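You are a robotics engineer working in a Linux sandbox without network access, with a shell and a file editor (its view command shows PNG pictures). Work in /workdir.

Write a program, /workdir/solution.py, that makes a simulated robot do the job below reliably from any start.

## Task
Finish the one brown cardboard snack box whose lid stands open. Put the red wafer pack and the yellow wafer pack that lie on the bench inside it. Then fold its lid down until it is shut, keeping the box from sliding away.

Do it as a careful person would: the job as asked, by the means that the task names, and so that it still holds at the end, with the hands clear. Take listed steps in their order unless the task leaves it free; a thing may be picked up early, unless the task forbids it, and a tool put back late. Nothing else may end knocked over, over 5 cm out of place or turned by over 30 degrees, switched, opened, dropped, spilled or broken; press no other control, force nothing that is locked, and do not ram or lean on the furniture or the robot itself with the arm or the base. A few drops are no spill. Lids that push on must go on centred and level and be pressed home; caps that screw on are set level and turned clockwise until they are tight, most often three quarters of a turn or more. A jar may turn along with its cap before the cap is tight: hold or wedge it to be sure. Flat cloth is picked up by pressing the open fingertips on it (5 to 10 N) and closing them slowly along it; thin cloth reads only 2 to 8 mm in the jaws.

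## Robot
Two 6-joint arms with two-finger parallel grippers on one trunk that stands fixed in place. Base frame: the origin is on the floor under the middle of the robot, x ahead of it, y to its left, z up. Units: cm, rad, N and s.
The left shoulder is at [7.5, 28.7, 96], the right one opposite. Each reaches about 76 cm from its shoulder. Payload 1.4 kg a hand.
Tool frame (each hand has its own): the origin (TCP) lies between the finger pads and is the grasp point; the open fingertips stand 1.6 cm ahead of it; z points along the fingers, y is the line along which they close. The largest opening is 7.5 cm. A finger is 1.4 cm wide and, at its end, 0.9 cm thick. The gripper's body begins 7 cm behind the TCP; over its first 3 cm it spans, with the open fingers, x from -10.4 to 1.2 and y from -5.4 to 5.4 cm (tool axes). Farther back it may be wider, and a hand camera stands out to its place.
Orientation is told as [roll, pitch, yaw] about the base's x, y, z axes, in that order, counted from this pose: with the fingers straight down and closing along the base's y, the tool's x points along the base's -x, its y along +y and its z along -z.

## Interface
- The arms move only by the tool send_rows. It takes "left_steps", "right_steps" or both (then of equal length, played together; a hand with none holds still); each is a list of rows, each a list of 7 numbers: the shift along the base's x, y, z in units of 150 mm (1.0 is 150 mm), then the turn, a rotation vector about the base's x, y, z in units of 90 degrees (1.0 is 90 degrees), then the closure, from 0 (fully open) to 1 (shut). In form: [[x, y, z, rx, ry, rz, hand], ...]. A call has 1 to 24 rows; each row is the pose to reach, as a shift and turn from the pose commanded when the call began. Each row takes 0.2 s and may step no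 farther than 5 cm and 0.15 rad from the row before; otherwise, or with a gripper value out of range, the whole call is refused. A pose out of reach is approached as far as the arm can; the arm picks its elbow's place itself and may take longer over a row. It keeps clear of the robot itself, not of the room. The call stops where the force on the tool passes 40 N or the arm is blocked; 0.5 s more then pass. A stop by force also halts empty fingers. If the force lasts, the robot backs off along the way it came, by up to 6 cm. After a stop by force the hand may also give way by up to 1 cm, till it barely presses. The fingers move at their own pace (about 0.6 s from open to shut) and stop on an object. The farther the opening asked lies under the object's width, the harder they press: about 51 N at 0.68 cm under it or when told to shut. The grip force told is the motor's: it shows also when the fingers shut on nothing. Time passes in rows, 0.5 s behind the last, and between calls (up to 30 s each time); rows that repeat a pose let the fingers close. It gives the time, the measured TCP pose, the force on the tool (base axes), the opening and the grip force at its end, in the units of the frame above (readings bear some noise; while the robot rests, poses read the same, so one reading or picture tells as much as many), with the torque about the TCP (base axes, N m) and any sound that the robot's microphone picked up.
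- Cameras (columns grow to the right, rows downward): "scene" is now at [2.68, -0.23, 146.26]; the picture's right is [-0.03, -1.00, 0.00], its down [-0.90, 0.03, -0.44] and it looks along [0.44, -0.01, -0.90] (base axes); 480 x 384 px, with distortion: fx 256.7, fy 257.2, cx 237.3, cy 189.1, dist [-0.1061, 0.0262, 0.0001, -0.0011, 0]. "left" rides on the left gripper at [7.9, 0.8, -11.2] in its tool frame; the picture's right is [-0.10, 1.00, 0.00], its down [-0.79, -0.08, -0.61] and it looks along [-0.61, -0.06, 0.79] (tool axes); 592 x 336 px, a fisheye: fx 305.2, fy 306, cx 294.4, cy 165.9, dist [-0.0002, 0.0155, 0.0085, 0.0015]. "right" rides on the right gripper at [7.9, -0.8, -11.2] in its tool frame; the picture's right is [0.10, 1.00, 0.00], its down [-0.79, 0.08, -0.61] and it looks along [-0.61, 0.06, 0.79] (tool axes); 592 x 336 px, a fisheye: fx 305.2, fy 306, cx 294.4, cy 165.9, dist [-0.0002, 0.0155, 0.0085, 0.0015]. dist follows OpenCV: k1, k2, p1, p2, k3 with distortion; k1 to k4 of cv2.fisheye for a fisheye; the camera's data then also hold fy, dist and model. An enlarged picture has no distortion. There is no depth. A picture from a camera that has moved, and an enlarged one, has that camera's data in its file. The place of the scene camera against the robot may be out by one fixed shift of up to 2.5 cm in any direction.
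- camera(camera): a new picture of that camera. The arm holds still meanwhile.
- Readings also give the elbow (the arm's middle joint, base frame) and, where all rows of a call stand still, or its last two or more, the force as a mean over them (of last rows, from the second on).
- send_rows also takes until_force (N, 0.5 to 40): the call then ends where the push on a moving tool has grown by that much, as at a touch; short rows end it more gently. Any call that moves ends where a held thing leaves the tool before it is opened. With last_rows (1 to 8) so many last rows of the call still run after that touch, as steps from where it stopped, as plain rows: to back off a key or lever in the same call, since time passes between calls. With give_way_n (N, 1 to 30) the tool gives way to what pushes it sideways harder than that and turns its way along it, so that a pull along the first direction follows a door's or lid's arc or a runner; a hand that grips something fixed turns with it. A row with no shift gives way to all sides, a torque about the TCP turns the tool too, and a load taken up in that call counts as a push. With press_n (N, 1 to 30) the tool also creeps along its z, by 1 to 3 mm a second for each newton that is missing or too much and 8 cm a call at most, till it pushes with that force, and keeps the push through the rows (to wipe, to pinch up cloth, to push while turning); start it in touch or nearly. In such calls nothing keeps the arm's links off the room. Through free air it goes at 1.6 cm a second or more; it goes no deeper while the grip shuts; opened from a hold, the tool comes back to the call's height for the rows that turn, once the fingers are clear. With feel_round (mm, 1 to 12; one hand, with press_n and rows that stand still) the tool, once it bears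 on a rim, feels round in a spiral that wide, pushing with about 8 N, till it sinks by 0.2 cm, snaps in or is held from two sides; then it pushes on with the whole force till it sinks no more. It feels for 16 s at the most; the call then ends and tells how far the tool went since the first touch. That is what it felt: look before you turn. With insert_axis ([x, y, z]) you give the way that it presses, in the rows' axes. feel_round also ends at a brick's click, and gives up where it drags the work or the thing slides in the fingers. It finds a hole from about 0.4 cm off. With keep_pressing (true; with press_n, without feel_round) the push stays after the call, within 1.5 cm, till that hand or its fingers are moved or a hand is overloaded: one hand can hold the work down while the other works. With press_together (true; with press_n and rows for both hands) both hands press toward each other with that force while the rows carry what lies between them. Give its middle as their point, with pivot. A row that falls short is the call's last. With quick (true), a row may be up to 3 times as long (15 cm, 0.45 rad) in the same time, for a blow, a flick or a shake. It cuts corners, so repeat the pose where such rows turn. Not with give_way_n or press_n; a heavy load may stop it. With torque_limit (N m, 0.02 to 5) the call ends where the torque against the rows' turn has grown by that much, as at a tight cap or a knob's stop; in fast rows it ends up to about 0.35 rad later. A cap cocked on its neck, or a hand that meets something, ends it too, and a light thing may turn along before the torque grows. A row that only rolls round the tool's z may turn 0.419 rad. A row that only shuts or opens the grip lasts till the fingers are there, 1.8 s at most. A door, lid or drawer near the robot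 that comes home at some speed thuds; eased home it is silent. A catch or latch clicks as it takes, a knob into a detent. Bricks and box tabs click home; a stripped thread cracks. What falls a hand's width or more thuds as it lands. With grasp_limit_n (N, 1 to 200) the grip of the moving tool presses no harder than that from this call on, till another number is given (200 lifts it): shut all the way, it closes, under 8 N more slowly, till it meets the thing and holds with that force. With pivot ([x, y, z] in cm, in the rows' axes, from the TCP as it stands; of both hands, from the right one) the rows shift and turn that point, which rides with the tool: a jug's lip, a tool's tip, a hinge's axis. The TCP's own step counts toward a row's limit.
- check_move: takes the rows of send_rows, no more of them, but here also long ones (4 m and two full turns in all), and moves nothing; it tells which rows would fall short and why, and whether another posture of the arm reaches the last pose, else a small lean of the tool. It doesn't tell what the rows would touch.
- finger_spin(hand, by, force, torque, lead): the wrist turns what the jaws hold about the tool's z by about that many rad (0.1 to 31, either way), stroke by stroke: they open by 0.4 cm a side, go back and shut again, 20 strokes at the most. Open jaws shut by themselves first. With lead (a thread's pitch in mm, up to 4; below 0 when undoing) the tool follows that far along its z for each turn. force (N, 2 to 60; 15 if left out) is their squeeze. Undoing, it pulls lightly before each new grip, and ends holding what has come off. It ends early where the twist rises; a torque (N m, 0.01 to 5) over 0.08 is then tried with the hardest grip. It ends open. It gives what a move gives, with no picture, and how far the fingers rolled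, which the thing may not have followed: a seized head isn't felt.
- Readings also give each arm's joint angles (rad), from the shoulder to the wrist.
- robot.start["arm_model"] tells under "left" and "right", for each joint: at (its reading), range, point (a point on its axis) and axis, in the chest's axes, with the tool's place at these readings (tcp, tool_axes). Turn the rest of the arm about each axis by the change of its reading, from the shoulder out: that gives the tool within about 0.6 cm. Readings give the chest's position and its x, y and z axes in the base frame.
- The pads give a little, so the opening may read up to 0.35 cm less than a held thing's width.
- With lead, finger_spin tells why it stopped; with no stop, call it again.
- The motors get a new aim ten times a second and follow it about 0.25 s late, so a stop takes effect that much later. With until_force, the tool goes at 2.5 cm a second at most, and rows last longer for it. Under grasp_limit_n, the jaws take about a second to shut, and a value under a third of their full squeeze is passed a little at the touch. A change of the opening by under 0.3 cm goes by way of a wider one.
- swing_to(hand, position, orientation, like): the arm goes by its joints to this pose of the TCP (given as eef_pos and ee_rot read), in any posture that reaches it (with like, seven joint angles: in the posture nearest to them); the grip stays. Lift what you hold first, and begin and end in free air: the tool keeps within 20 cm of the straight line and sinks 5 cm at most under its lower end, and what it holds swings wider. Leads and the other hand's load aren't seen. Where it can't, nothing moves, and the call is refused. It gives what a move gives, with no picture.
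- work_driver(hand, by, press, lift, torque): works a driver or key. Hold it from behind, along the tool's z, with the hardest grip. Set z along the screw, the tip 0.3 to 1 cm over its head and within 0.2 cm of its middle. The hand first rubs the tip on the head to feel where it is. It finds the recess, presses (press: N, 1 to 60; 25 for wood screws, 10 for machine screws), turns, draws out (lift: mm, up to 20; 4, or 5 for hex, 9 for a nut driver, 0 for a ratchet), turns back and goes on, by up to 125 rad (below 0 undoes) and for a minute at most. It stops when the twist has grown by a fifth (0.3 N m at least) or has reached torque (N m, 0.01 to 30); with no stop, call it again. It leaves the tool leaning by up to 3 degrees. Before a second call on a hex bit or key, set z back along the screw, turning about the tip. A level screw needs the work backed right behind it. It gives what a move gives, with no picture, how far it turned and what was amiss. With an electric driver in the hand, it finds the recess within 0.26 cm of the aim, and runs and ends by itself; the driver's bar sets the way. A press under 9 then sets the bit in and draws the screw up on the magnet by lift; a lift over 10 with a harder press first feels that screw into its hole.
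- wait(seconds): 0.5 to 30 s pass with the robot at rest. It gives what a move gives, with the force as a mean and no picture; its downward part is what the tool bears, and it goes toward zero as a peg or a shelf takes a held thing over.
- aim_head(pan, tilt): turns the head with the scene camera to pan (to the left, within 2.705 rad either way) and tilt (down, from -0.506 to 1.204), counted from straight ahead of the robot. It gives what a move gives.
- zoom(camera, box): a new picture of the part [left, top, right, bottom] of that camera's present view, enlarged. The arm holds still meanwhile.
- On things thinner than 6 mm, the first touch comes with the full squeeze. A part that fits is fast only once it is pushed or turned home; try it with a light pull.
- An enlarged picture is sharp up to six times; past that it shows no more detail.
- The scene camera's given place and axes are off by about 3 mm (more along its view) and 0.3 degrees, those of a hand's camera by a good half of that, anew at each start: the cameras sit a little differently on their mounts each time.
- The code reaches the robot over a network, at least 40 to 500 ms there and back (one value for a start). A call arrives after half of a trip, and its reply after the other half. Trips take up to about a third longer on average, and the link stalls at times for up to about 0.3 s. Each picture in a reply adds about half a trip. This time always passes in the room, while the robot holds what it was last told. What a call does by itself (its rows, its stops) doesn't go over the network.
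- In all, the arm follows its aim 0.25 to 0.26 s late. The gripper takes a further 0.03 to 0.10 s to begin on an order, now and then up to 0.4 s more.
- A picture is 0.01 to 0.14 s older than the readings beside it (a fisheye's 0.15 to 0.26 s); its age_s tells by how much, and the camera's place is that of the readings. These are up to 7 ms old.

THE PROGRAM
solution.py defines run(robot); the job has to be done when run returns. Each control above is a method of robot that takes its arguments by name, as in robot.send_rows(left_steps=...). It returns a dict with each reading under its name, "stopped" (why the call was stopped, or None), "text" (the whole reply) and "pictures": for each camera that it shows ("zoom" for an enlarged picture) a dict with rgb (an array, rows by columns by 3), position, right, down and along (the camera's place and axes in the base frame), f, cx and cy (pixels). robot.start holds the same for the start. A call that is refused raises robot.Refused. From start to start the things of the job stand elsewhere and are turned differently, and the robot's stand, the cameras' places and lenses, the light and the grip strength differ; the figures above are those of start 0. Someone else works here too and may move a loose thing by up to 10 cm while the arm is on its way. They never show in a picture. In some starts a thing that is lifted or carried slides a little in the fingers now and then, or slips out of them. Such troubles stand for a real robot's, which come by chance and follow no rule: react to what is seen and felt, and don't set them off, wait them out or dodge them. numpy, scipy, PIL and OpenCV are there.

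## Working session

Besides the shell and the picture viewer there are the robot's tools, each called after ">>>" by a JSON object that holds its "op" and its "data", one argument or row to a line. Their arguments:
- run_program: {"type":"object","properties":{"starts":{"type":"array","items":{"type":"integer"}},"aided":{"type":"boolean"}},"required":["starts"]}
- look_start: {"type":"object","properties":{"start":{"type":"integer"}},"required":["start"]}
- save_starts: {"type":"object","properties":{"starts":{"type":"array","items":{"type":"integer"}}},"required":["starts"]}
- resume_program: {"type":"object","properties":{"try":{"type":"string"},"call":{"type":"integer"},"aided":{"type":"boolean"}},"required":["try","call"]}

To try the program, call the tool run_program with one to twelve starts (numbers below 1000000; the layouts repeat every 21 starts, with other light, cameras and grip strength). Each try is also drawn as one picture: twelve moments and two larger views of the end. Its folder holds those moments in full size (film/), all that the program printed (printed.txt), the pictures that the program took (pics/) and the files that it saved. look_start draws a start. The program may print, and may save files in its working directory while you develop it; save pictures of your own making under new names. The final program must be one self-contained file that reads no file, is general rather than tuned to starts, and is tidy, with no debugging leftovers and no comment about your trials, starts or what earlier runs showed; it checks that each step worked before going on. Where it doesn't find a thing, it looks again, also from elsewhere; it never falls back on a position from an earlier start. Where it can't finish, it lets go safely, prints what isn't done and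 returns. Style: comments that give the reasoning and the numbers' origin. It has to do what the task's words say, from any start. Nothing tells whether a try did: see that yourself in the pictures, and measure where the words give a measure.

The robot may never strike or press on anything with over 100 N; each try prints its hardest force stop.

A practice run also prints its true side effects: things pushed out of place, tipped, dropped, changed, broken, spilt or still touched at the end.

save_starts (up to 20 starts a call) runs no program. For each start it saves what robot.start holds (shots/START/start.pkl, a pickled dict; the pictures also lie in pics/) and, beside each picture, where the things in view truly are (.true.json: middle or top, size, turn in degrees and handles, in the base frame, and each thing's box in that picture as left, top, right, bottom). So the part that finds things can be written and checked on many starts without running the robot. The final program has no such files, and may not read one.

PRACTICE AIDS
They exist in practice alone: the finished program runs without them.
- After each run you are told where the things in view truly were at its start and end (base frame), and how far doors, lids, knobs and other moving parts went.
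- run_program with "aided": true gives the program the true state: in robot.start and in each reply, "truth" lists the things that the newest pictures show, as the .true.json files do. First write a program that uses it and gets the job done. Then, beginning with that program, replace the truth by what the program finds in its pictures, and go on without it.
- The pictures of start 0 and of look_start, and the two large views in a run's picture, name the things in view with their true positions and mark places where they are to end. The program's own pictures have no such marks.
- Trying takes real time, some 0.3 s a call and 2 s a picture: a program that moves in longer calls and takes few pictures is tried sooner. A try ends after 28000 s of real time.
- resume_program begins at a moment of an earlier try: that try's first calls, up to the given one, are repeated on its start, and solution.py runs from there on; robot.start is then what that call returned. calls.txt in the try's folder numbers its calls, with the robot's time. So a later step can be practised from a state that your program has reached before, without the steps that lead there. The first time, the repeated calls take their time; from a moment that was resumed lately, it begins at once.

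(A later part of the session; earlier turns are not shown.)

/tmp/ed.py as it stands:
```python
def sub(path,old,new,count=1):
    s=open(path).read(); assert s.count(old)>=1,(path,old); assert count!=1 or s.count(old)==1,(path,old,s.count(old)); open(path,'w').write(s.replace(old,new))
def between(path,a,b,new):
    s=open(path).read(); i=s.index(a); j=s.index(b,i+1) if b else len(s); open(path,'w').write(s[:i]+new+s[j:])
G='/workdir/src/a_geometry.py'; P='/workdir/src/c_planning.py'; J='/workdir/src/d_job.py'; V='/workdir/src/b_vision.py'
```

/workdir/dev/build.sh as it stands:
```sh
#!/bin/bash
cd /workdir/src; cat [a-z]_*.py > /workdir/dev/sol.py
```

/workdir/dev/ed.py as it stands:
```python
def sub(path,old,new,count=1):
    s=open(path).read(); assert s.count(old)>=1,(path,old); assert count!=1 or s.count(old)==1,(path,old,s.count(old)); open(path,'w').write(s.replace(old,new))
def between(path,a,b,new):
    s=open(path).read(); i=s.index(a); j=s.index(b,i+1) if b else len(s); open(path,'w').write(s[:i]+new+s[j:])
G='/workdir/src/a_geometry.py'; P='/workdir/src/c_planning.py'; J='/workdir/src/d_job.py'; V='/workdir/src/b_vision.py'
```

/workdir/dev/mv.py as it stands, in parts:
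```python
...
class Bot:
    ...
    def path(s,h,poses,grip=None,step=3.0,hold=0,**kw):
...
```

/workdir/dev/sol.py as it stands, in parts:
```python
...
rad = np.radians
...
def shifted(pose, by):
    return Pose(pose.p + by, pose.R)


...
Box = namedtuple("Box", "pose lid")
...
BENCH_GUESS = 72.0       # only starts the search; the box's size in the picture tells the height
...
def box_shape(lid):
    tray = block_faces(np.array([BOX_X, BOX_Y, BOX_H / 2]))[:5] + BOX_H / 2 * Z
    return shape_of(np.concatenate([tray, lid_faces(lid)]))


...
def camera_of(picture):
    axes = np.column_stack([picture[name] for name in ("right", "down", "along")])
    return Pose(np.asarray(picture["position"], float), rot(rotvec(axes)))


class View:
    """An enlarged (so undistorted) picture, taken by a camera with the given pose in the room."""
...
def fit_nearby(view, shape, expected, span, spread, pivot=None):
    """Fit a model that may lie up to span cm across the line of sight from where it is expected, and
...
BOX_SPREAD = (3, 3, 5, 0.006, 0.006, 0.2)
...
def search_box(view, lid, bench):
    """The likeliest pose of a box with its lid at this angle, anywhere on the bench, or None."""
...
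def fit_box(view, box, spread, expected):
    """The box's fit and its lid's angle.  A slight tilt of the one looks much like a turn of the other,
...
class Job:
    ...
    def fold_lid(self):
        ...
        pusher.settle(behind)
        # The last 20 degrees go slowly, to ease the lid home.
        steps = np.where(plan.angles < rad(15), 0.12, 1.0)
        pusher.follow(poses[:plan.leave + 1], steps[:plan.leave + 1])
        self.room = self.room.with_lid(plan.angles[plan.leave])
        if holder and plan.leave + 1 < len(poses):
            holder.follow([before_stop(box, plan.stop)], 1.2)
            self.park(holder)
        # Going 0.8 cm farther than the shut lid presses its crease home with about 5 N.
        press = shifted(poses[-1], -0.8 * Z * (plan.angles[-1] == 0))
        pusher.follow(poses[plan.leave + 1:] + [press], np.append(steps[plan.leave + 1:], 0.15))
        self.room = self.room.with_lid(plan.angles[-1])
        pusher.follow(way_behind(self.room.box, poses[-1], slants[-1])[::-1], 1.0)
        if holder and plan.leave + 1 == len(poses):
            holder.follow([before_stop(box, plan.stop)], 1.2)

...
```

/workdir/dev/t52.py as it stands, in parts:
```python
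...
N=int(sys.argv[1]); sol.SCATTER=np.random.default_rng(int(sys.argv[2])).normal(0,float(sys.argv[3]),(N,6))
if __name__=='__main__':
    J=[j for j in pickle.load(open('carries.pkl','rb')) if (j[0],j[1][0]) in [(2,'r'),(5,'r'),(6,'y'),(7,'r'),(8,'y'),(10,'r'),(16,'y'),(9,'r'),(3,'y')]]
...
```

View /workdir/dev/mflap.png

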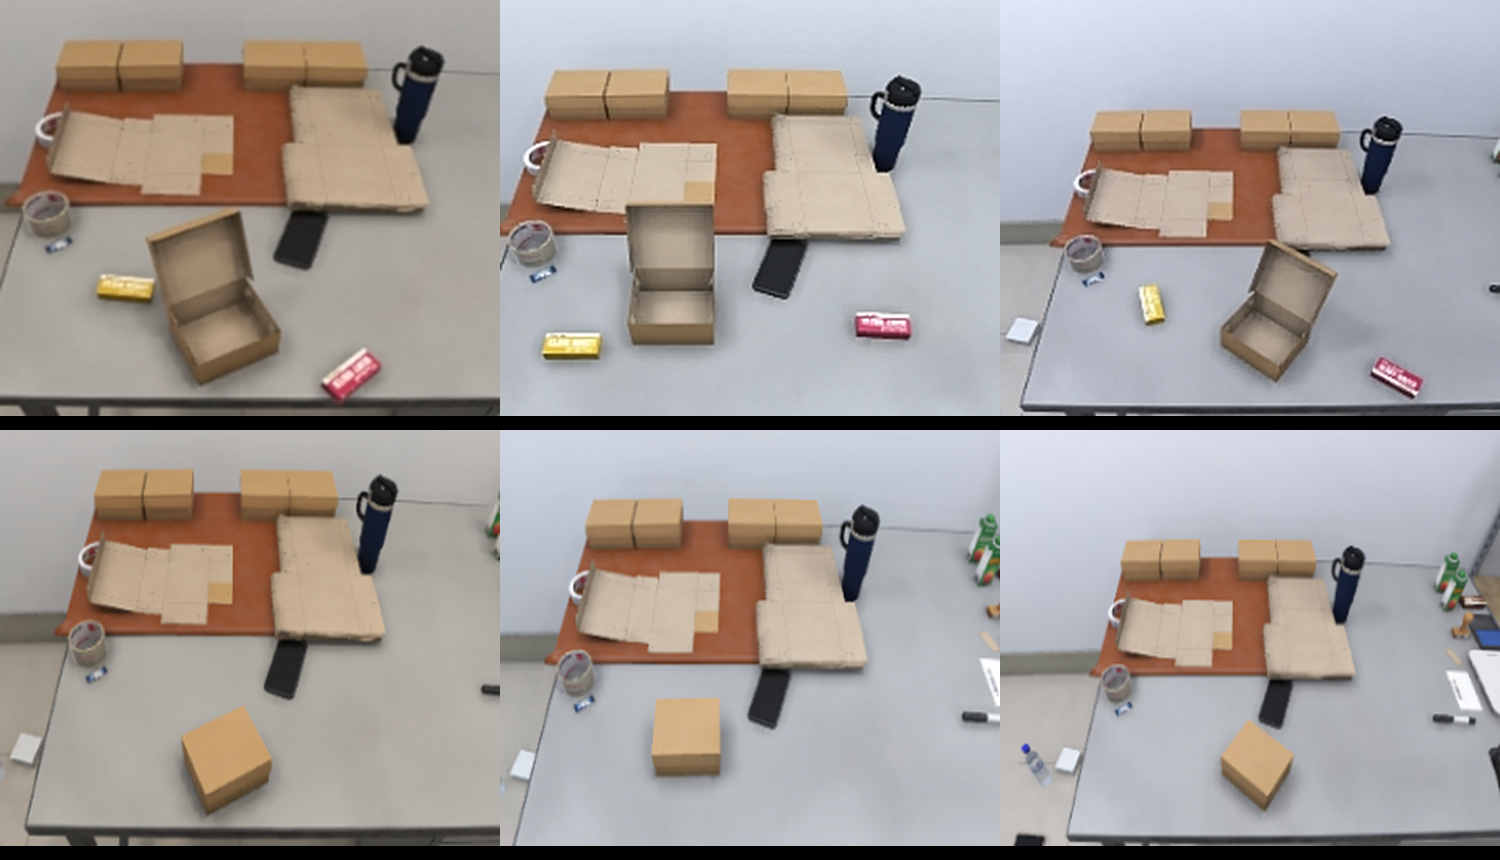

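>>> {"op": "run_program", "data": {
  "starts": [255,256,257,258,259,260,261,262,263]
}}

```text
start 255: the program ran to its end; ended at 256 s after 111 calls; force stops 0; side effects: none; picture: runs/046_start255/film.png
truly, at the start (base frame, cm): wafer pack middle [62.7, -29.8, 72.0], turned 32.0 degrees; snack box top [58.1, -3.6, 71.1], turned -1.0 degrees; wafer pack middle [49.5, 17.0, 72.0], turned -93.0 degrees; lid middle [58.3, 4.8, 83.8], turned to 117.4 degrees (shut 0.0, open 115.0); snack box middle [58.1, -3.6, 74.2], turned -1.0 degrees
truly, at the end (base frame, cm): wafer pack middle [60.0, -3.9, 72.1], turned 89.0 degrees; snack box top [58.1, -3.6, 71.1], turned -1.0 degrees; wafer pack middle [56.0, -4.9, 73.5], turned -1.0 degrees; lid middle [58.1, -4.7, 77.0], turned to 0.8 degrees (shut 0.0, open 115.0)
truly, parts that move: lid turns from 0 (shut) to 115 (open) degrees: 117.4 at the start, 0.8 to 117.7 on the way, 0.8 at the end; front wall turns from 0 (shut) to 90 (open) degrees: 0 at the start, 0 to 0 on the way, 0 at the end; right front corner flap turns from 0 (shut) to 90 (open) degrees: 0 at the start, 0 to 0 on the way, 0 at the end; left front corner flap turns from 0 (shut) to 90 (open) degrees: 3.6 at the start, 3.6 to 3.6 on the way, 3.6 at the end; right side wall turns from 0 (shut) to 90 (open) degrees: 0 at the start, 0 to 0 on the way, 0 at the end; left side wall turns from 0 (shut) to 90 (open) degrees: 2.5 at the start, 2.2 to 2.5 on the way, 2.2 at the end; left front corner flap tab turns from 0 (shut) to 60 (open) degrees: -0 at the start, -0 to -0 on the way, -0 at the end; left front corner flap turns from 0 (shut) to 90 (open) degrees: 3.6 at the start, 3.6 to 3.6 on the way, 3.6 at the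 end
Both packs are in the box and its lid is shut.

start 256: the program ran to its end; ended at 269 s after 121 calls; force stops 0; side effects: none; picture: runs/046_start256/film.png
truly, at the start (base frame, cm): wafer pack middle [50.0, -22.2, 72.0], turned -156.0 degrees; snack box top [50.9, -7.0, 71.1], turned -111.0 degrees; wafer pack middle [61.0, 8.4, 72.0], turned 50.0 degrees; lid middle [58.8, -10.0, 83.8], turned to 117.4 degrees (shut 0.0, open 115.0); snack box middle [50.9, -7.0, 74.2], turned -111.0 degrees
truly, at the end (base frame, cm): wafer pack middle [51.6, -5.2, 72.1], turned 160.0 degrees; wafer pack middle [49.6, -9.2, 72.1], turned -21.0 degrees; lid middle [49.9, -6.5, 77.0], turned to 0.8 degrees (shut 0.0, open 115.0)
truly, parts that move: lid turns from 0 (shut) to 115 (open) degrees: 117.4 at the start, -0 to 117.9 on the way, 0.8 at the end; left front corner flap turns from 0 (shut) to 90 (open) degrees: 3.6 at the start, 3.6 to 3.6 on the way, 3.6 at the end; left front corner flap tab turns from 0 (shut) to 60 (open) degrees: -0 at the start, -0 to -0 on the way, -0 at the end; left front corner flap turns from 0 (shut) to 90 (open) degrees: 3.6 at the start, 3.6 to 3.6 on the way, 3.6 at the end; left front corner flap turns from 0 (shut) to 90 (open) degrees: 1.1 at the start, 1.1 to 1.1 on the way, 1.1 at the end; front wall turns from 0 (shut) to 90 (open) degrees: 0 at the start, 0 to 0 on the way, 0 at the end; front wall turns from 0 (shut) to 90 (open) degrees: 0 at the start, 0 to 0 on the way, 0 at the end; right front corner flap turns from 0 (shut) to 90 (open) degrees: 0 at the start, 0 to 0 on the way, 0 at the end
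Both packs are in the box and its lid is shut.

start 257: the program ran to its end; ended at 255 s after 110 calls; force stops 0; side effects: none; picture: runs/046_start257/film.png
truly, at the start (base frame, cm): wafer pack middle [64.3, -27.4, 72.0], turned 76.0 degrees; snack box top [50.0, 3.8, 71.1], turned -156.0 degrees; wafer pack middle [65.4, 20.1, 72.0], turned 165.0 degrees; lid middle [53.4, -3.9, 83.8], turned to 117.3 degrees (shut 0.0, open 115.0); snack box middle [50.0, 3.8, 74.2], turned -156.0 degrees
truly, at the end (base frame, cm): wafer pack middle [49.7, 6.6, 72.1], turned 25.0 degrees; snack box top [50.0, 4.0, 71.1], turned -156.0 degrees; wafer pack middle [51.1, 1.5, 72.1], turned -158.0 degrees; lid middle [49.6, 5.0, 77.0], turned to 0.8 degrees (shut 0.0, open 115.0)
truly, parts that move: lid turns from 0 (shut) to 115 (open) degrees: 117.3 at the start, -0 to 118.1 on the way, 0.8 at the end; right front corner flap turns from 0 (shut) to 90 (open) degrees: 0 at the start, 0 to 0 on the way, 0 at the end; front wall turns from 0 (shut) to 90 (open) degrees: 0 at the start, 0 to 0 on the way, 0 at the end; left front corner flap turns from 0 (shut) to 90 (open) degrees: 3.6 at the start, 3.6 to 178.2 on the way, 3.6 at the end; right side wall turns from 0 (shut) to 90 (open) degrees: 0 at the start, 0 to 0 on the way, 0 at the end; left side wall turns from 0 (shut) to 90 (open) degrees: 2.5 at the start, 2.2 to 2.5 on the way, 2.2 at the end; right front corner flap tab turns from 0 (shut) to 60 (open) degrees: 0.1 at the start, 0.1 to 0.1 on the way, 0.1 at the end; right front corner flap turns from 0 (shut) to 90 (open) degrees: 0 at the start, 0 to 0 on the way, 0 at the end
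Both packs are in the box and its lid is shut.

start 258: the program ran to its end; ended at 270 s after 114 calls; force stops 0; side effects: none; picture: runs/046_start258/film.png
truly, at the start (base frame, cm): wafer pack middle [57.5, -30.7, 72.0], turned -26.0 degrees; snack box top [53.1, -7.1, 71.1], turned 27.0 degrees; wafer pack middle [59.5, 21.7, 72.0], turned -66.0 degrees; lid middle [49.3, 0.4, 83.8], turned to 117.4 degrees (shut 0.0, open 115.0); snack box middle [53.1, -7.1, 74.2], turned 27.0 degrees
truly, at the end (base frame, cm): wafer pack middle [54.2, -6.4, 72.1], turned 120.0 degrees; wafer pack middle [54.8, -8.6, 74.1], turned 26.0 degrees; lid middle [53.5, -8.1, 77.0], turned to 0.8 degrees (shut 0.0, open 115.0)
truly, parts that move: lid turns from 0 (shut) to 115 (open) degrees: 117.4 at the start, -0 to 123.8 on the way, 0.8 at the end; left front corner flap turns from 0 (shut) to 90 (open) degrees: 3.6 at the start, 3.6 to 3.6 on the way, 3.6 at the end; left front corner flap turns from 0 (shut) to 90 (open) degrees: 1.1 at the start, 1.1 to 1.1 on the way, 1.1 at the end; front wall turns from 0 (shut) to 90 (open) degrees: 0 at the start, 0 to 0 on the way, 0 at the end; right front corner flap turns from 0 (shut) to 90 (open) degrees: 0 at the start, 0 to 0 on the way, 0 at the end; left front corner flap tab turns from 0 (shut) to 60 (open) degrees: -0 at the start, -0 to -0 on the way, -0 at the end; front wall turns from 0 (shut) to 90 (open) degrees: 0 at the start, 0 to 0 on the way, 0 at the end; front wall turns from 0 (shut) to 90 (open) degrees: 0 at the start, 0 to 0 on the way, 0 at the end
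Both packs are in the box and its lid is shut.

start 259: the program ran to its end; ended at 288 s after 117 calls; force stops 0; side effects: none; picture: runs/046_start259/film.png
truly, at the start (base frame, cm): wafer pack middle [48.5, -31.5, 72.0], turned -21.0 degrees; snack box top [43.3, -7.7, 71.1], turned -171.0 degrees; wafer pack middle [48.1, 18.1, 72.0], turned -19.0 degrees; lid middle [44.7, -16.0, 83.8], turned to 117.3 degrees (shut 0.0, open 115.0); snack box middle [43.3, -7.7, 74.2], turned -171.0 degrees
truly, at the end (base frame, cm): wafer pack middle [41.3, -7.8, 72.1], turned -81.0 degrees; snack box top [43.5, -7.5, 71.1], turned -171.0 degrees; wafer pack middle [45.8, -6.9, 72.1], turned -81.0 degrees; lid middle [43.3, -6.4, 77.0], turned to 0.8 degrees (shut 0.0, open 115.0)
truly, parts that move: lid turns from 0 (shut) to 115 (open) degrees: 117.3 at the start, -0 to 119.6 on the way, 0.8 at the end; front wall turns from 0 (shut) to 90 (open) degrees: 0 at the start, 0 to 0 on the way, 0 at the end; right front corner flap turns from 0 (shut) to 90 (open) degrees: 0 at the start, 0 to 0 on the way, 0 at the end; left front corner flap turns from 0 (shut) to 90 (open) degrees: 3.6 at the start, 3.6 to 3.6 on the way, 3.6 at the end; right side wall turns from 0 (shut) to 90 (open) degrees: 0 at the start, 0 to 0 on the way, 0 at the end; left side wall turns from 0 (shut) to 90 (open) degrees: 2.5 at the start, 2.2 to 2.5 on the way, 2.2 at the end; right front corner flap tab turns from 0 (shut) to 60 (open) degrees: 0.1 at the start, 0.1 to 0.1 on the way, 0.1 at the end; front wall turns from 0 (shut) to 90 (open) degrees: 0 at the start, 0 to 0 on the way, 0 at the end
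Both packs are in the box and its lid is shut.

start 260: the program ran to its end; ended at 252 s after 109 calls; force stops 0; side effects: none; picture: runs/046_start260/film.png
truly, at the start (base frame, cm): wafer pack middle [57.4, -29.8, 72.0], turned 57.0 degrees; snack box top [51.1, -1.1, 71.1], turned -15.0 degrees; wafer pack middle [52.1, 26.2, 72.0], turned -69.0 degrees; lid middle [53.3, 7.0, 83.8], turned to 117.4 degrees (shut 0.0, open 115.0); snack box middle [51.1, -1.1, 74.2], turned -15.0 degrees
truly, at the end (base frame, cm): wafer pack middle [48.9, -0.8, 72.1], turned 73.0 degrees; snack box top [51.2, -1.2, 71.1], turned -15.0 degrees; wafer pack middle [53.9, -2.1, 72.1], turned 77.0 degrees; lid middle [50.9, -2.3, 77.0], turned to 0.8 degrees (shut 0.0, open 115.0)
truly, parts that move: lid turns from 0 (shut) to 115 (open) degrees: 117.4 at the start, -0 to 117.7 on the way, 0.8 at the end; left front corner flap turns from 0 (shut) to 90 (open) degrees: 3.6 at the start, 3.6 to 3.6 on the way, 3.6 at the end; left front corner flap tab turns from 0 (shut) to 60 (open) degrees: -0 at the start, -0 to -0 on the way, -0 at the end; left front corner flap turns from 0 (shut) to 90 (open) degrees: 3.6 at the start, 3.6 to 3.6 on the way, 3.6 at the end; left front corner flap turns from 0 (shut) to 90 (open) degrees: 1.1 at the start, 1.1 to 1.1 on the way, 1.1 at the end; right front corner flap turns from 0 (shut) to 90 (open) degrees: 0 at the start, 0 to 0 on the way, 0 at the end; front wall turns from 0 (shut) to 90 (open) degrees: 0 at the start, 0 to 0 on the way, 0 at the end; right side wall turns from 0 (shut) to 90 (open) degrees: 0 at the start, 0 to 0 on the way, 0 at the end
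Both packs are in the box and its lid is shut.

start 261: the program ran to its end; ended at 273 s after 124 calls; force stops 0; side effects: none; picture: runs/046_start261/film.png
truly, at the start (base frame, cm): wafer pack middle [67.2, -39.1, 72.0], turned -50.0 degrees; snack box top [61.3, 7.6, 71.1], turned -143.0 degrees; wafer pack middle [63.9, 25.6, 72.0], turned 61.0 degrees; lid middle [66.4, 0.9, 83.8], turned to 117.4 degrees (shut 0.0, open 115.0); snack box middle [61.3, 7.6, 74.2], turned -143.0 degrees
truly, at the end (base frame, cm): wafer pack middle [62.6, 8.6, 72.1], turned -59.0 degrees; snack box top [60.9, 7.1, 71.1], turned -145.0 degrees; wafer pack middle [58.9, 5.7, 72.1], turned -56.0 degrees; lid middle [60.3, 8.0, 77.0], turned to 0.8 degrees (shut 0.0, open 115.0)
truly, parts that move: lid turns from 0 (shut) to 115 (open) degrees: 117.4 at the start, -0 to 122.6 on the way, 0.8 at the end; right front corner flap turns from 0 (shut) to 90 (open) degrees: 0 at the start, 0 to 0 on the way, 0 at the end; front wall turns from 0 (shut) to 90 (open) degrees: 0 at the start, 0 to 0 on the way, 0 at the end; left front corner flap turns from 0 (shut) to 90 (open) degrees: 3.6 at the start, 1.1 to 3.6 on the way, 1.1 at the end; right side wall turns from 0 (shut) to 90 (open) degrees: 0 at the start, 0 to 0 on the way, 0 at the end; left side wall turns from 0 (shut) to 90 (open) degrees: 2.5 at the start, 2.2 to 2.5 on the way, 2.2 at the end; left front corner flap tab turns from 0 (shut) to 60 (open) degrees: -0 at the start, -0 to -0 on the way, -0 at the end; left front corner flap turns from 0 (shut) to 90 (open) degrees: 3.6 at the start, 3.6 to 3.6 on the way, 3.6 at the end
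Both packs are in the box and its lid is shut.

start 262: the program ran to its end; ended at 248 s after 116 calls; force stops 0; side effects: none; picture: runs/046_start262/film.png
truly, at the start (base frame, cm): wafer pack middle [54.6, -7.5, 72.0], turned 22.0 degrees; snack box top [55.5, 7.6, 71.1], turned 158.0 degrees; wafer pack middle [63.7, 28.1, 72.0], turned -3.0 degrees; lid middle [52.4, -0.2, 83.8], turned to 117.4 degrees (shut 0.0, open 115.0); snack box middle [55.5, 7.6, 74.2], turned 158.0 degrees
truly, at the end (base frame, cm): wafer pack middle [54.7, 6.2, 72.1], turned -23.0 degrees; snack box top [55.7, 7.8, 71.1], turned 158.0 degrees; wafer pack middle [56.6, 10.1, 72.1], turned -22.0 degrees; lid middle [56.1, 8.8, 77.0], turned to 0.8 degrees (shut 0.0, open 115.0)
truly, parts that move: lid turns from 0 (shut) to 115 (open) degrees: 117.4 at the start, -0 to 118 on the way, 0.8 at the end; left front corner flap turns from 0 (shut) to 90 (open) degrees: 3.6 at the start, 3.6 to 178.2 on the way, 3.6 at the end; left side wall front tab turns from 0 (shut) to 60 (open) degrees: -0 at the start, -0 to -0 on the way, -0 at the end; left front corner flap tab turns from 0 (shut) to 60 (open) degrees: -0 at the start, -0 to -0 on the way, -0 at the end; left front corner flap turns from 0 (shut) to 90 (open) degrees: 3.6 at the start, 3.6 to 3.6 on the way, 3.6 at the end; left front corner flap turns from 0 (shut) to 90 (open) degrees: 1.1 at the start, 1.1 to 1.1 on the way, 1.1 at the end; front wall turns from 0 (shut) to 90 (open) degrees: 0 at the start, 0 to 0 on the way, 0 at the end; right front corner flap turns from 0 (shut) to 90 (open) degrees: 0 at the start, 0 to 0 on the way, 0 at the end
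Both packs are in the box and its lid is shut.

start 263: the program ran to its end; ended at 256 s after 112 calls; force stops 0; side effects: none; picture: runs/046_start263/film.png
truly, at the start (base frame, cm): wafer pack middle [43.3, -15.9, 72.0], turned -61.0 degrees; snack box top [59.9, 0.6, 71.1], turned -8.0 degrees; wafer pack middle [45.7, 15.7, 72.0], turned 140.0 degrees; lid middle [61.1, 8.9, 83.8], turned to 117.4 degrees (shut 0.0, open 115.0); snack box middle [59.9, 0.6, 74.2], turned -8.0 degrees
truly, at the end (base frame, cm): wafer pack middle [62.3, 0.1, 72.1], turned 83.0 degrees; snack box top [60.2, 0.5, 71.1], turned -8.0 degrees; wafer pack middle [58.0, -0.6, 73.4], turned 173.0 degrees; lid middle [60.0, -0.6, 77.2], turned to 2.2 degrees (shut 0.0, open 115.0)
truly, parts that move: lid turns from 0 (shut) to 115 (open) degrees: 117.4 at the start, 2.2 to 119.6 on the way, 2.2 at the end; left front corner flap turns from 0 (shut) to 90 (open) degrees: 3.6 at the start, 3.6 to 3.6 on the way, 3.6 at the end; left side wall turns from 0 (shut) to 90 (open) degrees: 2.2 at the start, 2.2 to 2.2 on the way, 2.2 at the end; front wall turns from 0 (shut) to 90 (open) degrees: 0 at the start, 0 to 0 on the way, 0 at the end; left front corner flap turns from 0 (shut) to 90 (open) degrees: 178.2 at the start, 178.2 to 178.2 on the way, 178.2 at the end; left side wall turns from 0 (shut) to 90 (open) degrees: 2.5 at the start, 2.5 to 2.5 on the way, 2.5 at the end; left back corner flap turns from 0 (shut) to 90 (open) degrees: 0.1 at the start, 0.1 to 0.1 on the way, 0.1 at the end; front wall turns from 0 (shut) to 90 (open) degrees: -0 at the start, -0 to -0 on the way, -0 at the end
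Both packs are in the box and its lid is shut.
```

```bash
cd /workdir; ls runs/046_start263/pics | grep png | tail -22 | tr '\n' ' '; tail -42 runs/046_start263/calls.txt | tr '\n' ';'; python3 - <<'E'
from PIL import Image, ImageDraw
import glob
fs=sorted(glob.glob('/workdir/runs/046_start263/pics/*zoom.png'))[-15:]
W=Image.new('RGB',(1600,960))
for k,p in enumerate(fs):
    i=Image.open(p).convert('RGB'); i.thumbnail((320,320))
    ImageDraw.Draw(i).text((3,3),p[-12:-9],fill=(255,255,0))
    W.paste(i,((k%5)*320,(k//5)*320))
W.save('/workdir/dev/m263.png')
E
```

```text
053_zoom.png 057_zoom.png 058_zoom.png 062_zoom.png 063_zoom.png 066_zoom.png 070_zoom.png 074_zoom.png 078_zoom.png 079_zoom.png 094_zoom.png 095_zoom.png 096_zoom.png 100_zoom.png 101_zoom.png 105_zoom.png 106_zoom.png 116_zoom.png 117_zoom.png 131_zoom.png 133_zoom.png 134_zoom.png 71 166.6 s send_rows;72 167.6 s send_rows;73 168.9 s send_rows;74 171.7 s send_rows;75 173.9 s send_rows;76 179.5 s send_rows;77 181.4 s send_rows;78 181.5 s zoom;79 181.7 s zoom;80 183.9 s zoom;81 190.4 s send_rows;82 192.4 s send_rows;83 192.5 s zoom;84 194.5 s zoom;85 205.1 s send_rows;86 205.2 s zoom;87 205.3 s zoom;88 207.3 s send_rows;89 208.4 s send_rows;90 209.4 s send_rows;91 211.3 s send_rows;92 212.3 s send_rows;93 213.3 s send_rows;94 214.2 s send_rows;95 218.5 s send_rows;96 218.6 s zoom;97 218.7 s zoom;98 220.6 s send_rows;99 221.6 s send_rows;100 222.6 s send_rows;101 224.3 s send_rows;102 225.3 s send_rows;103 230.7 s send_rows;104 234.3 s send_rows;105 235.8 s send_rows;106 240.9 s send_rows;107 245.3 s send_rows;108 247.7 s send_rows;109 247.9 s zoom;110 254.3 s send_rows;111 254.3 s zoom;112 255.7 s zoom;
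```

View /workdir/dev/m263.png

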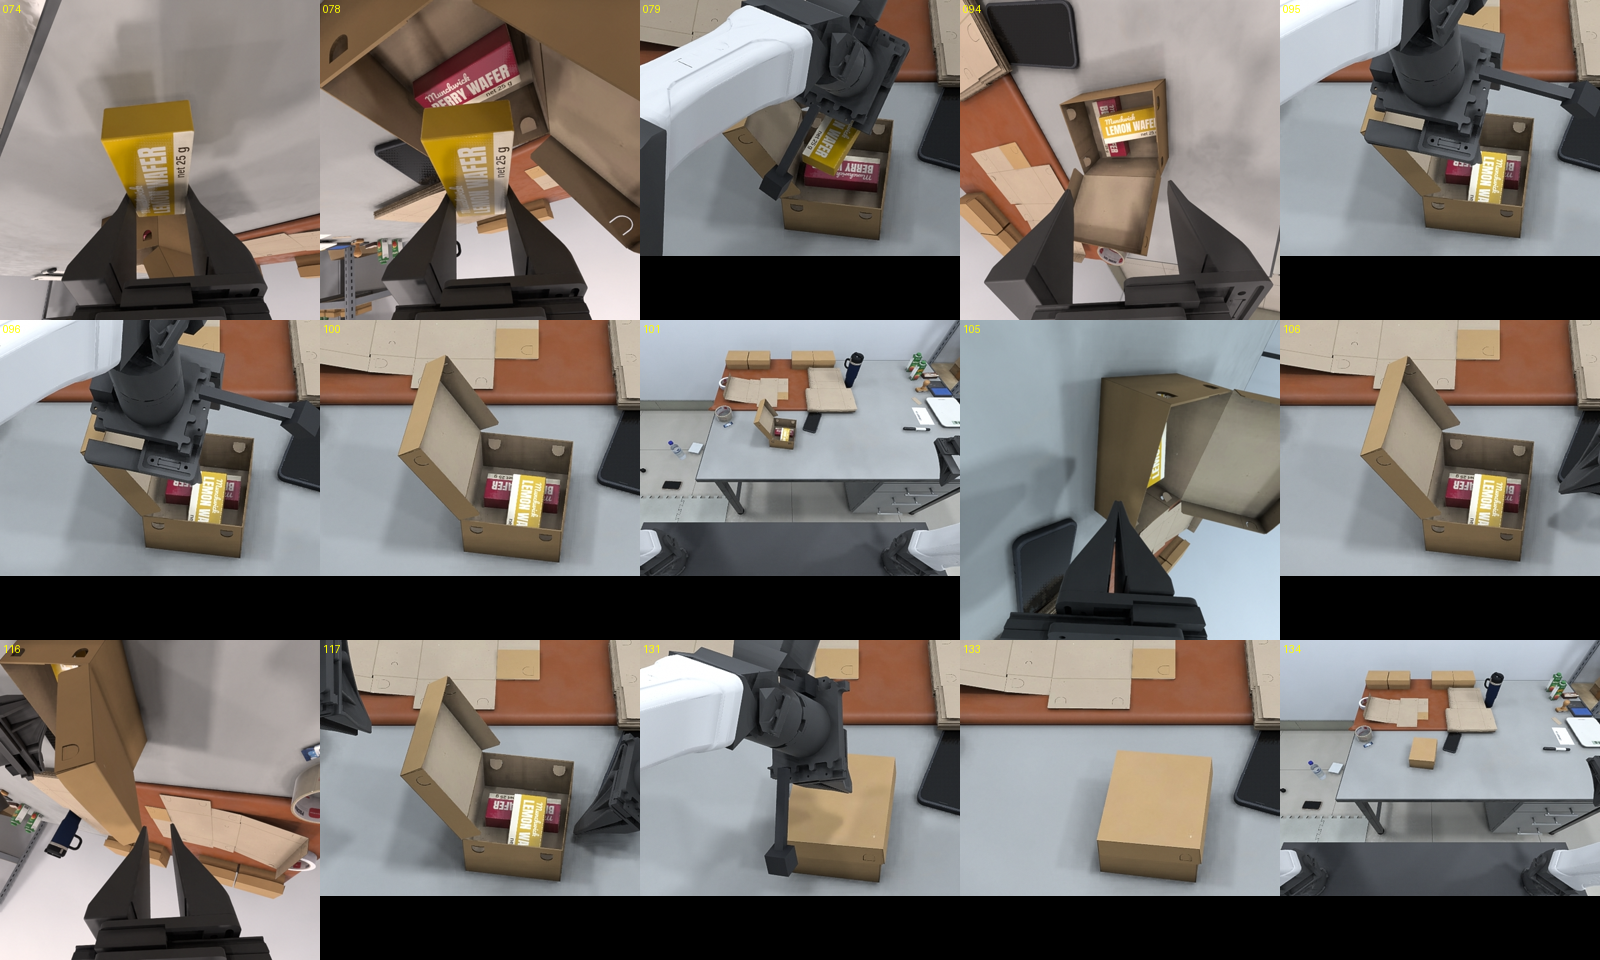

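```bash
cd /workdir; cat > solution.py <<'E'
import numpy as np
def lid(r):
    t=r.get("truth"); t=t.get("things",t) if isinstance(t,dict) else t
    return [(x.get("now"),x.get("centre")) for x in (t or []) if x.get("name")=="lid"]
def run(robot):
    s=robot.start
    print({k:s[k] for k in ("left_eef_pos","left_ee_rot","left_ft_force","left_width") if k in s}, lid(s))
    r=robot.zoom(camera="scene",box=[150,90,310,218]); print(lid(r))
    robot.camera(camera="left"); robot.camera(camera="right")
    for k in range(5):
        r=robot.send_rows(left_steps=[[0,0,-0.15/15,0,0,0,1],[0,0,-0.3/15,0,0,0,1],[0,0,-0.3/15,0,0,0,1],[0,0,-0.3/15,0,0,0,1]])
        c=robot.camera(camera="scene")
        print(k,r["left_eef_pos"],r["left_ft_force"],r["stopped"],lid(c), r["text"][-120:].replace("\n"," | ") if "sound" in r["text"] or "click" in r["text"] else "")
    r=robot.send_rows(left_steps=[[0,0,k/15,0,0,0,1] for k in (1,2,3,4,5,5)])
    print(lid(robot.camera(camera="scene")))
E
grep -n "def push_poses" -A32 src/c_planning.py; grep -n "def stroke_plan" -A75 src/c_planning.py
```

```text
521:def push_poses(box, R, touch, angles):
522-    """Tool poses that hold the lid at these angles, and the slant of the touch at each.
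523-
524-    Where the tips cannot lie on the lid, the fingers' side bears on its edge and pushes askew.
525-    """
526-    lid = compose(box.pose, lid_frame(angles))
527-    x, y, z = np.moveaxis(SHUT_FINGERS @ (R.T @ lid.R), -1, 0)
528-    beyond = np.maximum(np.abs(x + touch[0]) - LID_X, touch[1] - y - LID_LENGTH)
529-    rise, more = (np.where(beyond < grown, -z, 0).max(-1) for grown in (0, 1))
530-    tips = np.column_stack([touch[0] + 0 * rise, -touch[1] + 0 * rise, rise])
531-    return Pose(lid.p + apply(lid.R, tips) - R @ TIP, np.tile(R, (len(angles), 1, 1))), np.arctan(more - rise)
532-
533-
534-def way_behind(box, first, slant):
535-    """The two poses by which the fingers get to the first push: back along them, and off the touch."""
536-    normal, along = compose(box.pose, lid_frame(box.lid)).R[:, 2], first.R[:, 2]
537-    outward = unit(normal * (along @ normal) - along + 1e-9)
538-    behind = shifted(first, 1.8 * (np.cos(slant) * normal + np.sin(slant) * outward))
539-    return backed(behind, 5.0), behind
540-
541-
542-def pushes(arm, room, angles):
543-    """The best ways for an arm to push the lid through the angles, as (cost, R, touch, poses)."""
544-    turns, oddness = tool_turns(arm, room.box.pose.p)
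545-    lid, options = compose(room.box.pose, lid_frame(angles[[0, -1]])), []
546-    for touch in TOUCHES:
547-        # The last push had better go down the fingers than across them.
548-        costs = oddness + 0.2 * abs(touch[0]) + 0.3 * (9.4 - touch[1]) + 2 * short_of(-turns[:, 2, 2], 0.75)
549-        first, last = (Pose(tip - apply(turns, TIP), turns)
550-                       for tip in to_world(lid, np.array([[touch[0], -touch[1], 1.5]]))[:, 0])
551-        for k in np.flatnonzero(np.minimum(arm.reach(first), arm.reach(last)) > 0.5):
552-            slant = np.degrees(push_poses(room.box, turns[k], touch, angles[:1])[1][0])
553-            # With friction at about 0.5, a push more than 63 degrees askew would jam.
627:def stroke_plan(arms, room, end):
628-    """All the way if a hand can, else to 45 degrees, from where a second stroke is easy."""
629-    plan = closing_plan(arms, room, end)
630-    return plan if plan or end or room.box.lid < rad(70) else closing_plan(arms, room, rad(45))
```

>>> {"op": "resume_program", "data": {
  "try": "046_start263",
  "call": 107,
  "aided": true
}}

```text
start 263: the program ran to its end; ended at 253 s after 15 calls; force stops 0; side effects: none; picture: runs/047_start263/film.png
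truly, at the start (base frame, cm): wafer pack middle [43.3, -15.9, 72.0], turned -61.0 degrees; snack box top [59.9, 0.6, 71.1], turned -8.0 degrees; wafer pack middle [45.7, 15.7, 72.0], turned 140.0 degrees; lid middle [61.1, 8.9, 83.8], turned to 117.4 degrees (shut 0.0, open 115.0); snack box middle [59.9, 0.6, 74.2], turned -8.0 degrees
truly, at the end (base frame, cm): lid middle [60.0, -0.8, 77.0], turned to 0.8 degrees (shut 0.0, open 115.0); snack box middle [60.2, 0.2, 74.2], turned -8.0 degrees; mobile phone middle [70.3, -15.0, 71.5], turned -20.0 degrees; left front corner flap tab middle [78.4, -18.4, 74.1], turned to -0.0 degrees (shut 0.0, open 60.0); left front corner flap middle [80.2, -16.3, 74.0], turned to 1.1 degrees (shut 0.0, open 90.0); left front corner flap middle [80.0, -16.8, 74.2], turned to 3.6 degrees (shut 0.0, open 90.0); left side wall middle [83.5, 9.8, 72.6], turned to 2.2 degrees (shut 0.0, open 90.0); left side wall rear tab middle [81.9, 13.8, 72.6], turned to -0.0 degrees (shut 0.0, open 60.0); left side wall front tab middle [84.8, -15.1, 74.2], turned to -0.0 degrees (shut 0.0, open 60.0); left front corner flap tab middle [88.3, -0.7, 72.6], turned to 0.0 degrees (shut 0.0, open 60.0); left front corner flap middle [89.8, 1.0, 72.6], turned to 178.2 degrees (shut 0.0, open 90.0); front wall middle [80.0, -26.3, 73.9], turned to 0.0 degrees (shut 0.0, open 90.0); front wall middle [80.0, -26.8, 74.0], turned to 0.0 degrees (shut 0.0, open 90.0); wrapped mint middle [68.2, 29.8, 71.4], turned -145.0 degrees; left back corner flap middle [85.0, 18.4, 72.7], turned to 0.1 degrees (shut 0.0, open 90.0); left side wall middle [88.8, -16.8, 74.1], turned to 2.5 degrees (shut 0.0, open 90.0)
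truly, parts that move: lid turns from 0 (shut) to 115 (open) degrees: 117.4 at the start, -0 to 118.7 on the way, 0.8 at the end; left front corner flap turns from 0 (shut) to 90 (open) degrees: 3.6 at the start, 3.6 to 3.6 on the way, 3.6 at the end; left side wall turns from 0 (shut) to 90 (open) degrees: 2.2 at the start, 2.2 to 2.2 on the way, 2.2 at the end; front wall turns from 0 (shut) to 90 (open) degrees: 0 at the start, 0 to 0 on the way, 0 at the end; left front corner flap turns from 0 (shut) to 90 (open) degrees: 178.2 at the start, 178.2 to 178.2 on the way, 178.2 at the end; left side wall turns from 0 (shut) to 90 (open) degrees: 2.5 at the start, 2.5 to 2.5 on the way, 2.5 at the end; front wall turns from 0 (shut) to 90 (open) degrees: -0 at the start, -0 to -0 on the way, -0 at the end; left front corner flap turns from 0 (shut) to 90 (open) degrees: 3.6 at the start, 3.6 to 178.2 on the way, 178.2 at the end
{'left_eef_pos': [59.43, -2.05, 79.89], 'left_ee_rot': [-0.459, -0.579, 0.002], 'left_ft_force': [-0.5, -0.4, 2.2], 'left_width': 0.01} [(3.6, [59.9, -0.6, 77.3])]
[(3.6, [59.9, -0.6, 77.3])]
0 [59.34, -2.09, 79.36] [-1.7, 2.1, 1.6] None [(-0.0, [59.9, -0.5, 76.9])] 
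1 [59.57, -2.16, 79.35] [4.2, -1.5, 1.0] None [(-0.0, [60.0, -0.7, 76.9])] 
2 [59.57, -2.16, 79.32] [0.6, 0.3, 2.3] None [(-0.0, [60.0, -0.7, 76.9])] 
3 [59.67, -2.2, 79.32] [0.9, 0.4, 2.8] None [(-0.0, [60.1, -0.8, 76.9])] 
4 [59.75, -2.29, 79.28] [-2.6, 1.7, 3.8] None [(-0.0, [60.2, -0.9, 76.9])] 
[(0.8, [60.0, -0.8, 77.0])]
```

```bash
cd /workdir; cp solution.py dev/diag_press.py; cp dev/sol.py solution.py; md5sum solution.py
```

```text
93a645479e4864e8b6f97eb47b9e2af8  solution.py
```

```bash
cd /workdir; sed -n 572,626p src/c_planning.py; cat runs/046_start263/pics/133_zoom.json | head -c 600; echo
cat > dev/t60.py <<'E'
import sys,glob,json,numpy as np
from PIL import Image
from multiprocessing import Pool
sys.path.insert(0,'/workdir/dev')
from sol import *
def pic(p):
    d=json.load(open(p[:-4]+'.json')); d=d.get('camera',d) if isinstance(d.get('camera'),dict) else d
    d=dict(d); d['rgb']=np.array(Image.open(p).convert('RGB')); return d
def one(r):
    z=sorted(glob.glob(r+'/pics/*zoom.png'))
    for k in range(1,25):
        try:
            b=pic(z[-k]); v=pic(z[-k-1])
            if v['f']>2*b['f']: break
        except Exception as e: return r,repr(e)
    bv,vv=View(b,camera_of(b)),View(v,camera_of(v))
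    g=search_box(bv,0.0,BENCH_GUESS)
    if not g: return r,None
    fit=fit_nearby(vv,box_shape(0.0),g.pose,2.0,BOX_SPREAD)
    for _ in range(2): fit,lid=fit_box(vv,Box(fit.pose,0.0),BOX_SPREAD,g.pose)
    return r,round(float(np.degrees(lid)),1),round(float(fit.score),2)
if __name__=='__main__':
    rs=sorted(sum([glob.glob(f'/workdir/runs/{n}_start*') for n in sys.argv[1:]],[]))
    with Pool(4) as p: print([ (x[0][-3:],)+x[1:] for x in p.map(one,rs)])
E
python3 dev/t60.py 044 045 046
```

```text
def before_stop(box, stop):
    return shifted(stop, 2.0 * (Z - stop.R[..., 2] - box.pose.R[:, 1]))


def stops(arm, room, angles):
    """Poses with shut fingers against the middle of the front wall, as (cost, pose, at how many of
    the angles the lid is clear of the hand)."""
    box, fingers = room.box, finger_points(0)
    turns, oddness = tool_turns(arm, box.pose.p - BOX_Y * box.pose.R[:, 1])
    seen = (fingers - TIP) @ np.swapaxes(turns, -1, -2) @ box.pose.R
    # The tips stand 2 cm high: over anything flat on the bench and under the lid's flap.
    ahead = np.where(seen[..., 2] < BOX_H - 2, seen[..., 1], 0).max(1)
    tips = np.column_stack([0 * ahead, -BOX_Y - ahead, 2 + 0 * ahead])
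    poses = Pose(to_world(box.pose, tips) - apply(turns, TIP), turns)
    reach = np.minimum(arm.reach(poses), arm.reach(before_stop(box, poses)))
    costs = oddness + short_of(reach, 2) + ahead
    chosen = []
    for k in sorted(np.flatnonzero(reach > 0.5), key=lambda k: costs[k]):
        pose = take(poses, k)
        (centres, radii), points = arm.balls(pose), to_world(pose, fingers)
        clear = (np.minimum(room.distance(centres), centres[:, 2] - room.bench) - radii).min()
        if clear > 1.2 and points[:, 2].min() > room.bench + 1.2:
            free = [min(lid_distance(lid, points).min(), (lid_distance(lid, centres) - radii).min()) > 0.9
                    for lid in (Box(box.pose, angle) for angle in angles)]
            chosen.append((costs[k] + short_of(clear, 3), pose, (free + [False]).index(False)))
            if len(chosen) == 60:
                break
    return chosen


def closing_plan(arms, room, end):
    """Which hand pushes the lid to the angle end and how, and how the other stops the box, or None.

    The push drives the box forward while the lid is upright and hardly at all under 50 degrees.
    The holder stays as long as there is room for it: up to the angle with the index leave.
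    """
    angles = np.linspace(room.box.lid, end, 2 + int((room.box.lid - end) / rad(9)))
    best = None
    for pusher, holder in (arms, arms[::-1]):
        ways = pushes(pusher, room, angles)
        holds = [(*stop, holder.outline(stop[1], 0)) for stop in stops(holder, room, angles)] if ways else []
        for cost, R, touch, poses in ways:
            options = [Closing(cost + 2 + np.degrees(angles[0]) / 5, pusher, R, touch, angles, None, None, 0)]
            sweep = pusher.outline(poses, 0)
            for more, stop, count, balls in holds:
                if best is None or cost + more < best.cost:
                    leave = ((gap_between(sweep, balls) > 2.5)[:count].tolist() + [False]).index(False) - 1
                    if leave > 0:
                        left = np.degrees(angles[leave] - end)
                        options.append(Closing(cost + more + left / 30 + short_of(50, left) / 4,
                                               pusher, R, touch, angles, holder, stop, leave))
            best = min(options + ([best] if best else []), key=lambda option: option.cost)
    return best


{"position": [4.13, 0.0, 147.6], "right": [0.0, -1.0, 0.0], "down": [-0.8132, 0.0, -0.582], "along": [0.582, 0.0, -0.8132], "f": 1142.5, "cx": 296.6, "cy": 319.9, "age_s": 0.117}
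[('231', 1.0, 0.77), ('232', 0.0, 0.73), ('233', 0.0, 0.76), ('234', 0.0, 0.73), ('235', 0.0, 0.75), ('236', 1.0, 0.64), ('237', 2.0, 0.76), ('238', 1.0, 0.65), ('239', 0.0, 0.65), ('240', 0.0, 0.75), ('241', 1.0, 0.74), ('242', 0.0, 0.71), ('243', 0.0, 0.73), ('244', 0.0, 0.73), ('245', 0.0, 0.71), ('246', 0.0, 0.78), ('247', 0.0, 0.75), ('248', 0.0, 0.72), ('249', 0.0, 0.78), ('250', 0.0, 0.74), ('251', 0.0, 0.77), ('252', 1.5, 0.78), ('253', 0.0, 0.73), ('254', 0.0, 0.75), ('255', 0.0, 0.72), ('256', 0.0, 0.76), ('257', 1.0, 0.65), ('258', 2.0, 0.75), ('259', 1.0, 0.63), ('260', 0.0, 0.66), ('261', 0.0, 0.71), ('262', 1.0, 0.75), ('263', 0.0, 0.59)]
```

```bash
cd /workdir/dev; PYTHONPATH=. python3 - <<'E'
from ed import *
sub(J,'''        # Going 0.8 cm farther than the shut lid presses its crease home with about 5 N.
        press = shifted(poses[-1], -0.8 * Z * (plan.angles[-1] == 0))
''','''        # The soft arm may stay 1 cm higher than it is sent, so it aims 1.5 cm under the shut lid, which
        # presses the crease home with 3 to 12 N.  A lid that was only ajar has withstood that and gets more.
        depth = 2.0 if box.lid < rad(15) else 1.5
        press = shifted(poses[-1], -depth * Z * (plan.angles[-1] == 0))
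''')
E
bash build.sh; diff sol.py sol_v31.py; cp sol.py sol_v32.py; cp -r ../src src_v32; cp sol.py ../solution.py; md5sum ../solution.py; awk '{ if (length($0)>m) m=length($0) } END {print m}' sol.py
```

```text
1982,1985c1982,1983
<         # The soft arm may stay 1 cm higher than it is sent, so it aims 1.5 cm under the shut lid, which
<         # presses the crease home with 3 to 12 N.  A lid that was only ajar has withstood that and gets more.
<         depth = 2.0 if box.lid < rad(15) else 1.5
<         press = shifted(poses[-1], -depth * Z * (plan.angles[-1] == 0))
---
>         # Going 0.8 cm farther than the shut lid presses its crease home with about 5 N.
>         press = shifted(poses[-1], -0.8 * Z * (plan.angles[-1] == 0))
0f5f465ed35d92a66e67b2754fdbf53f  ../solution.py
115
```

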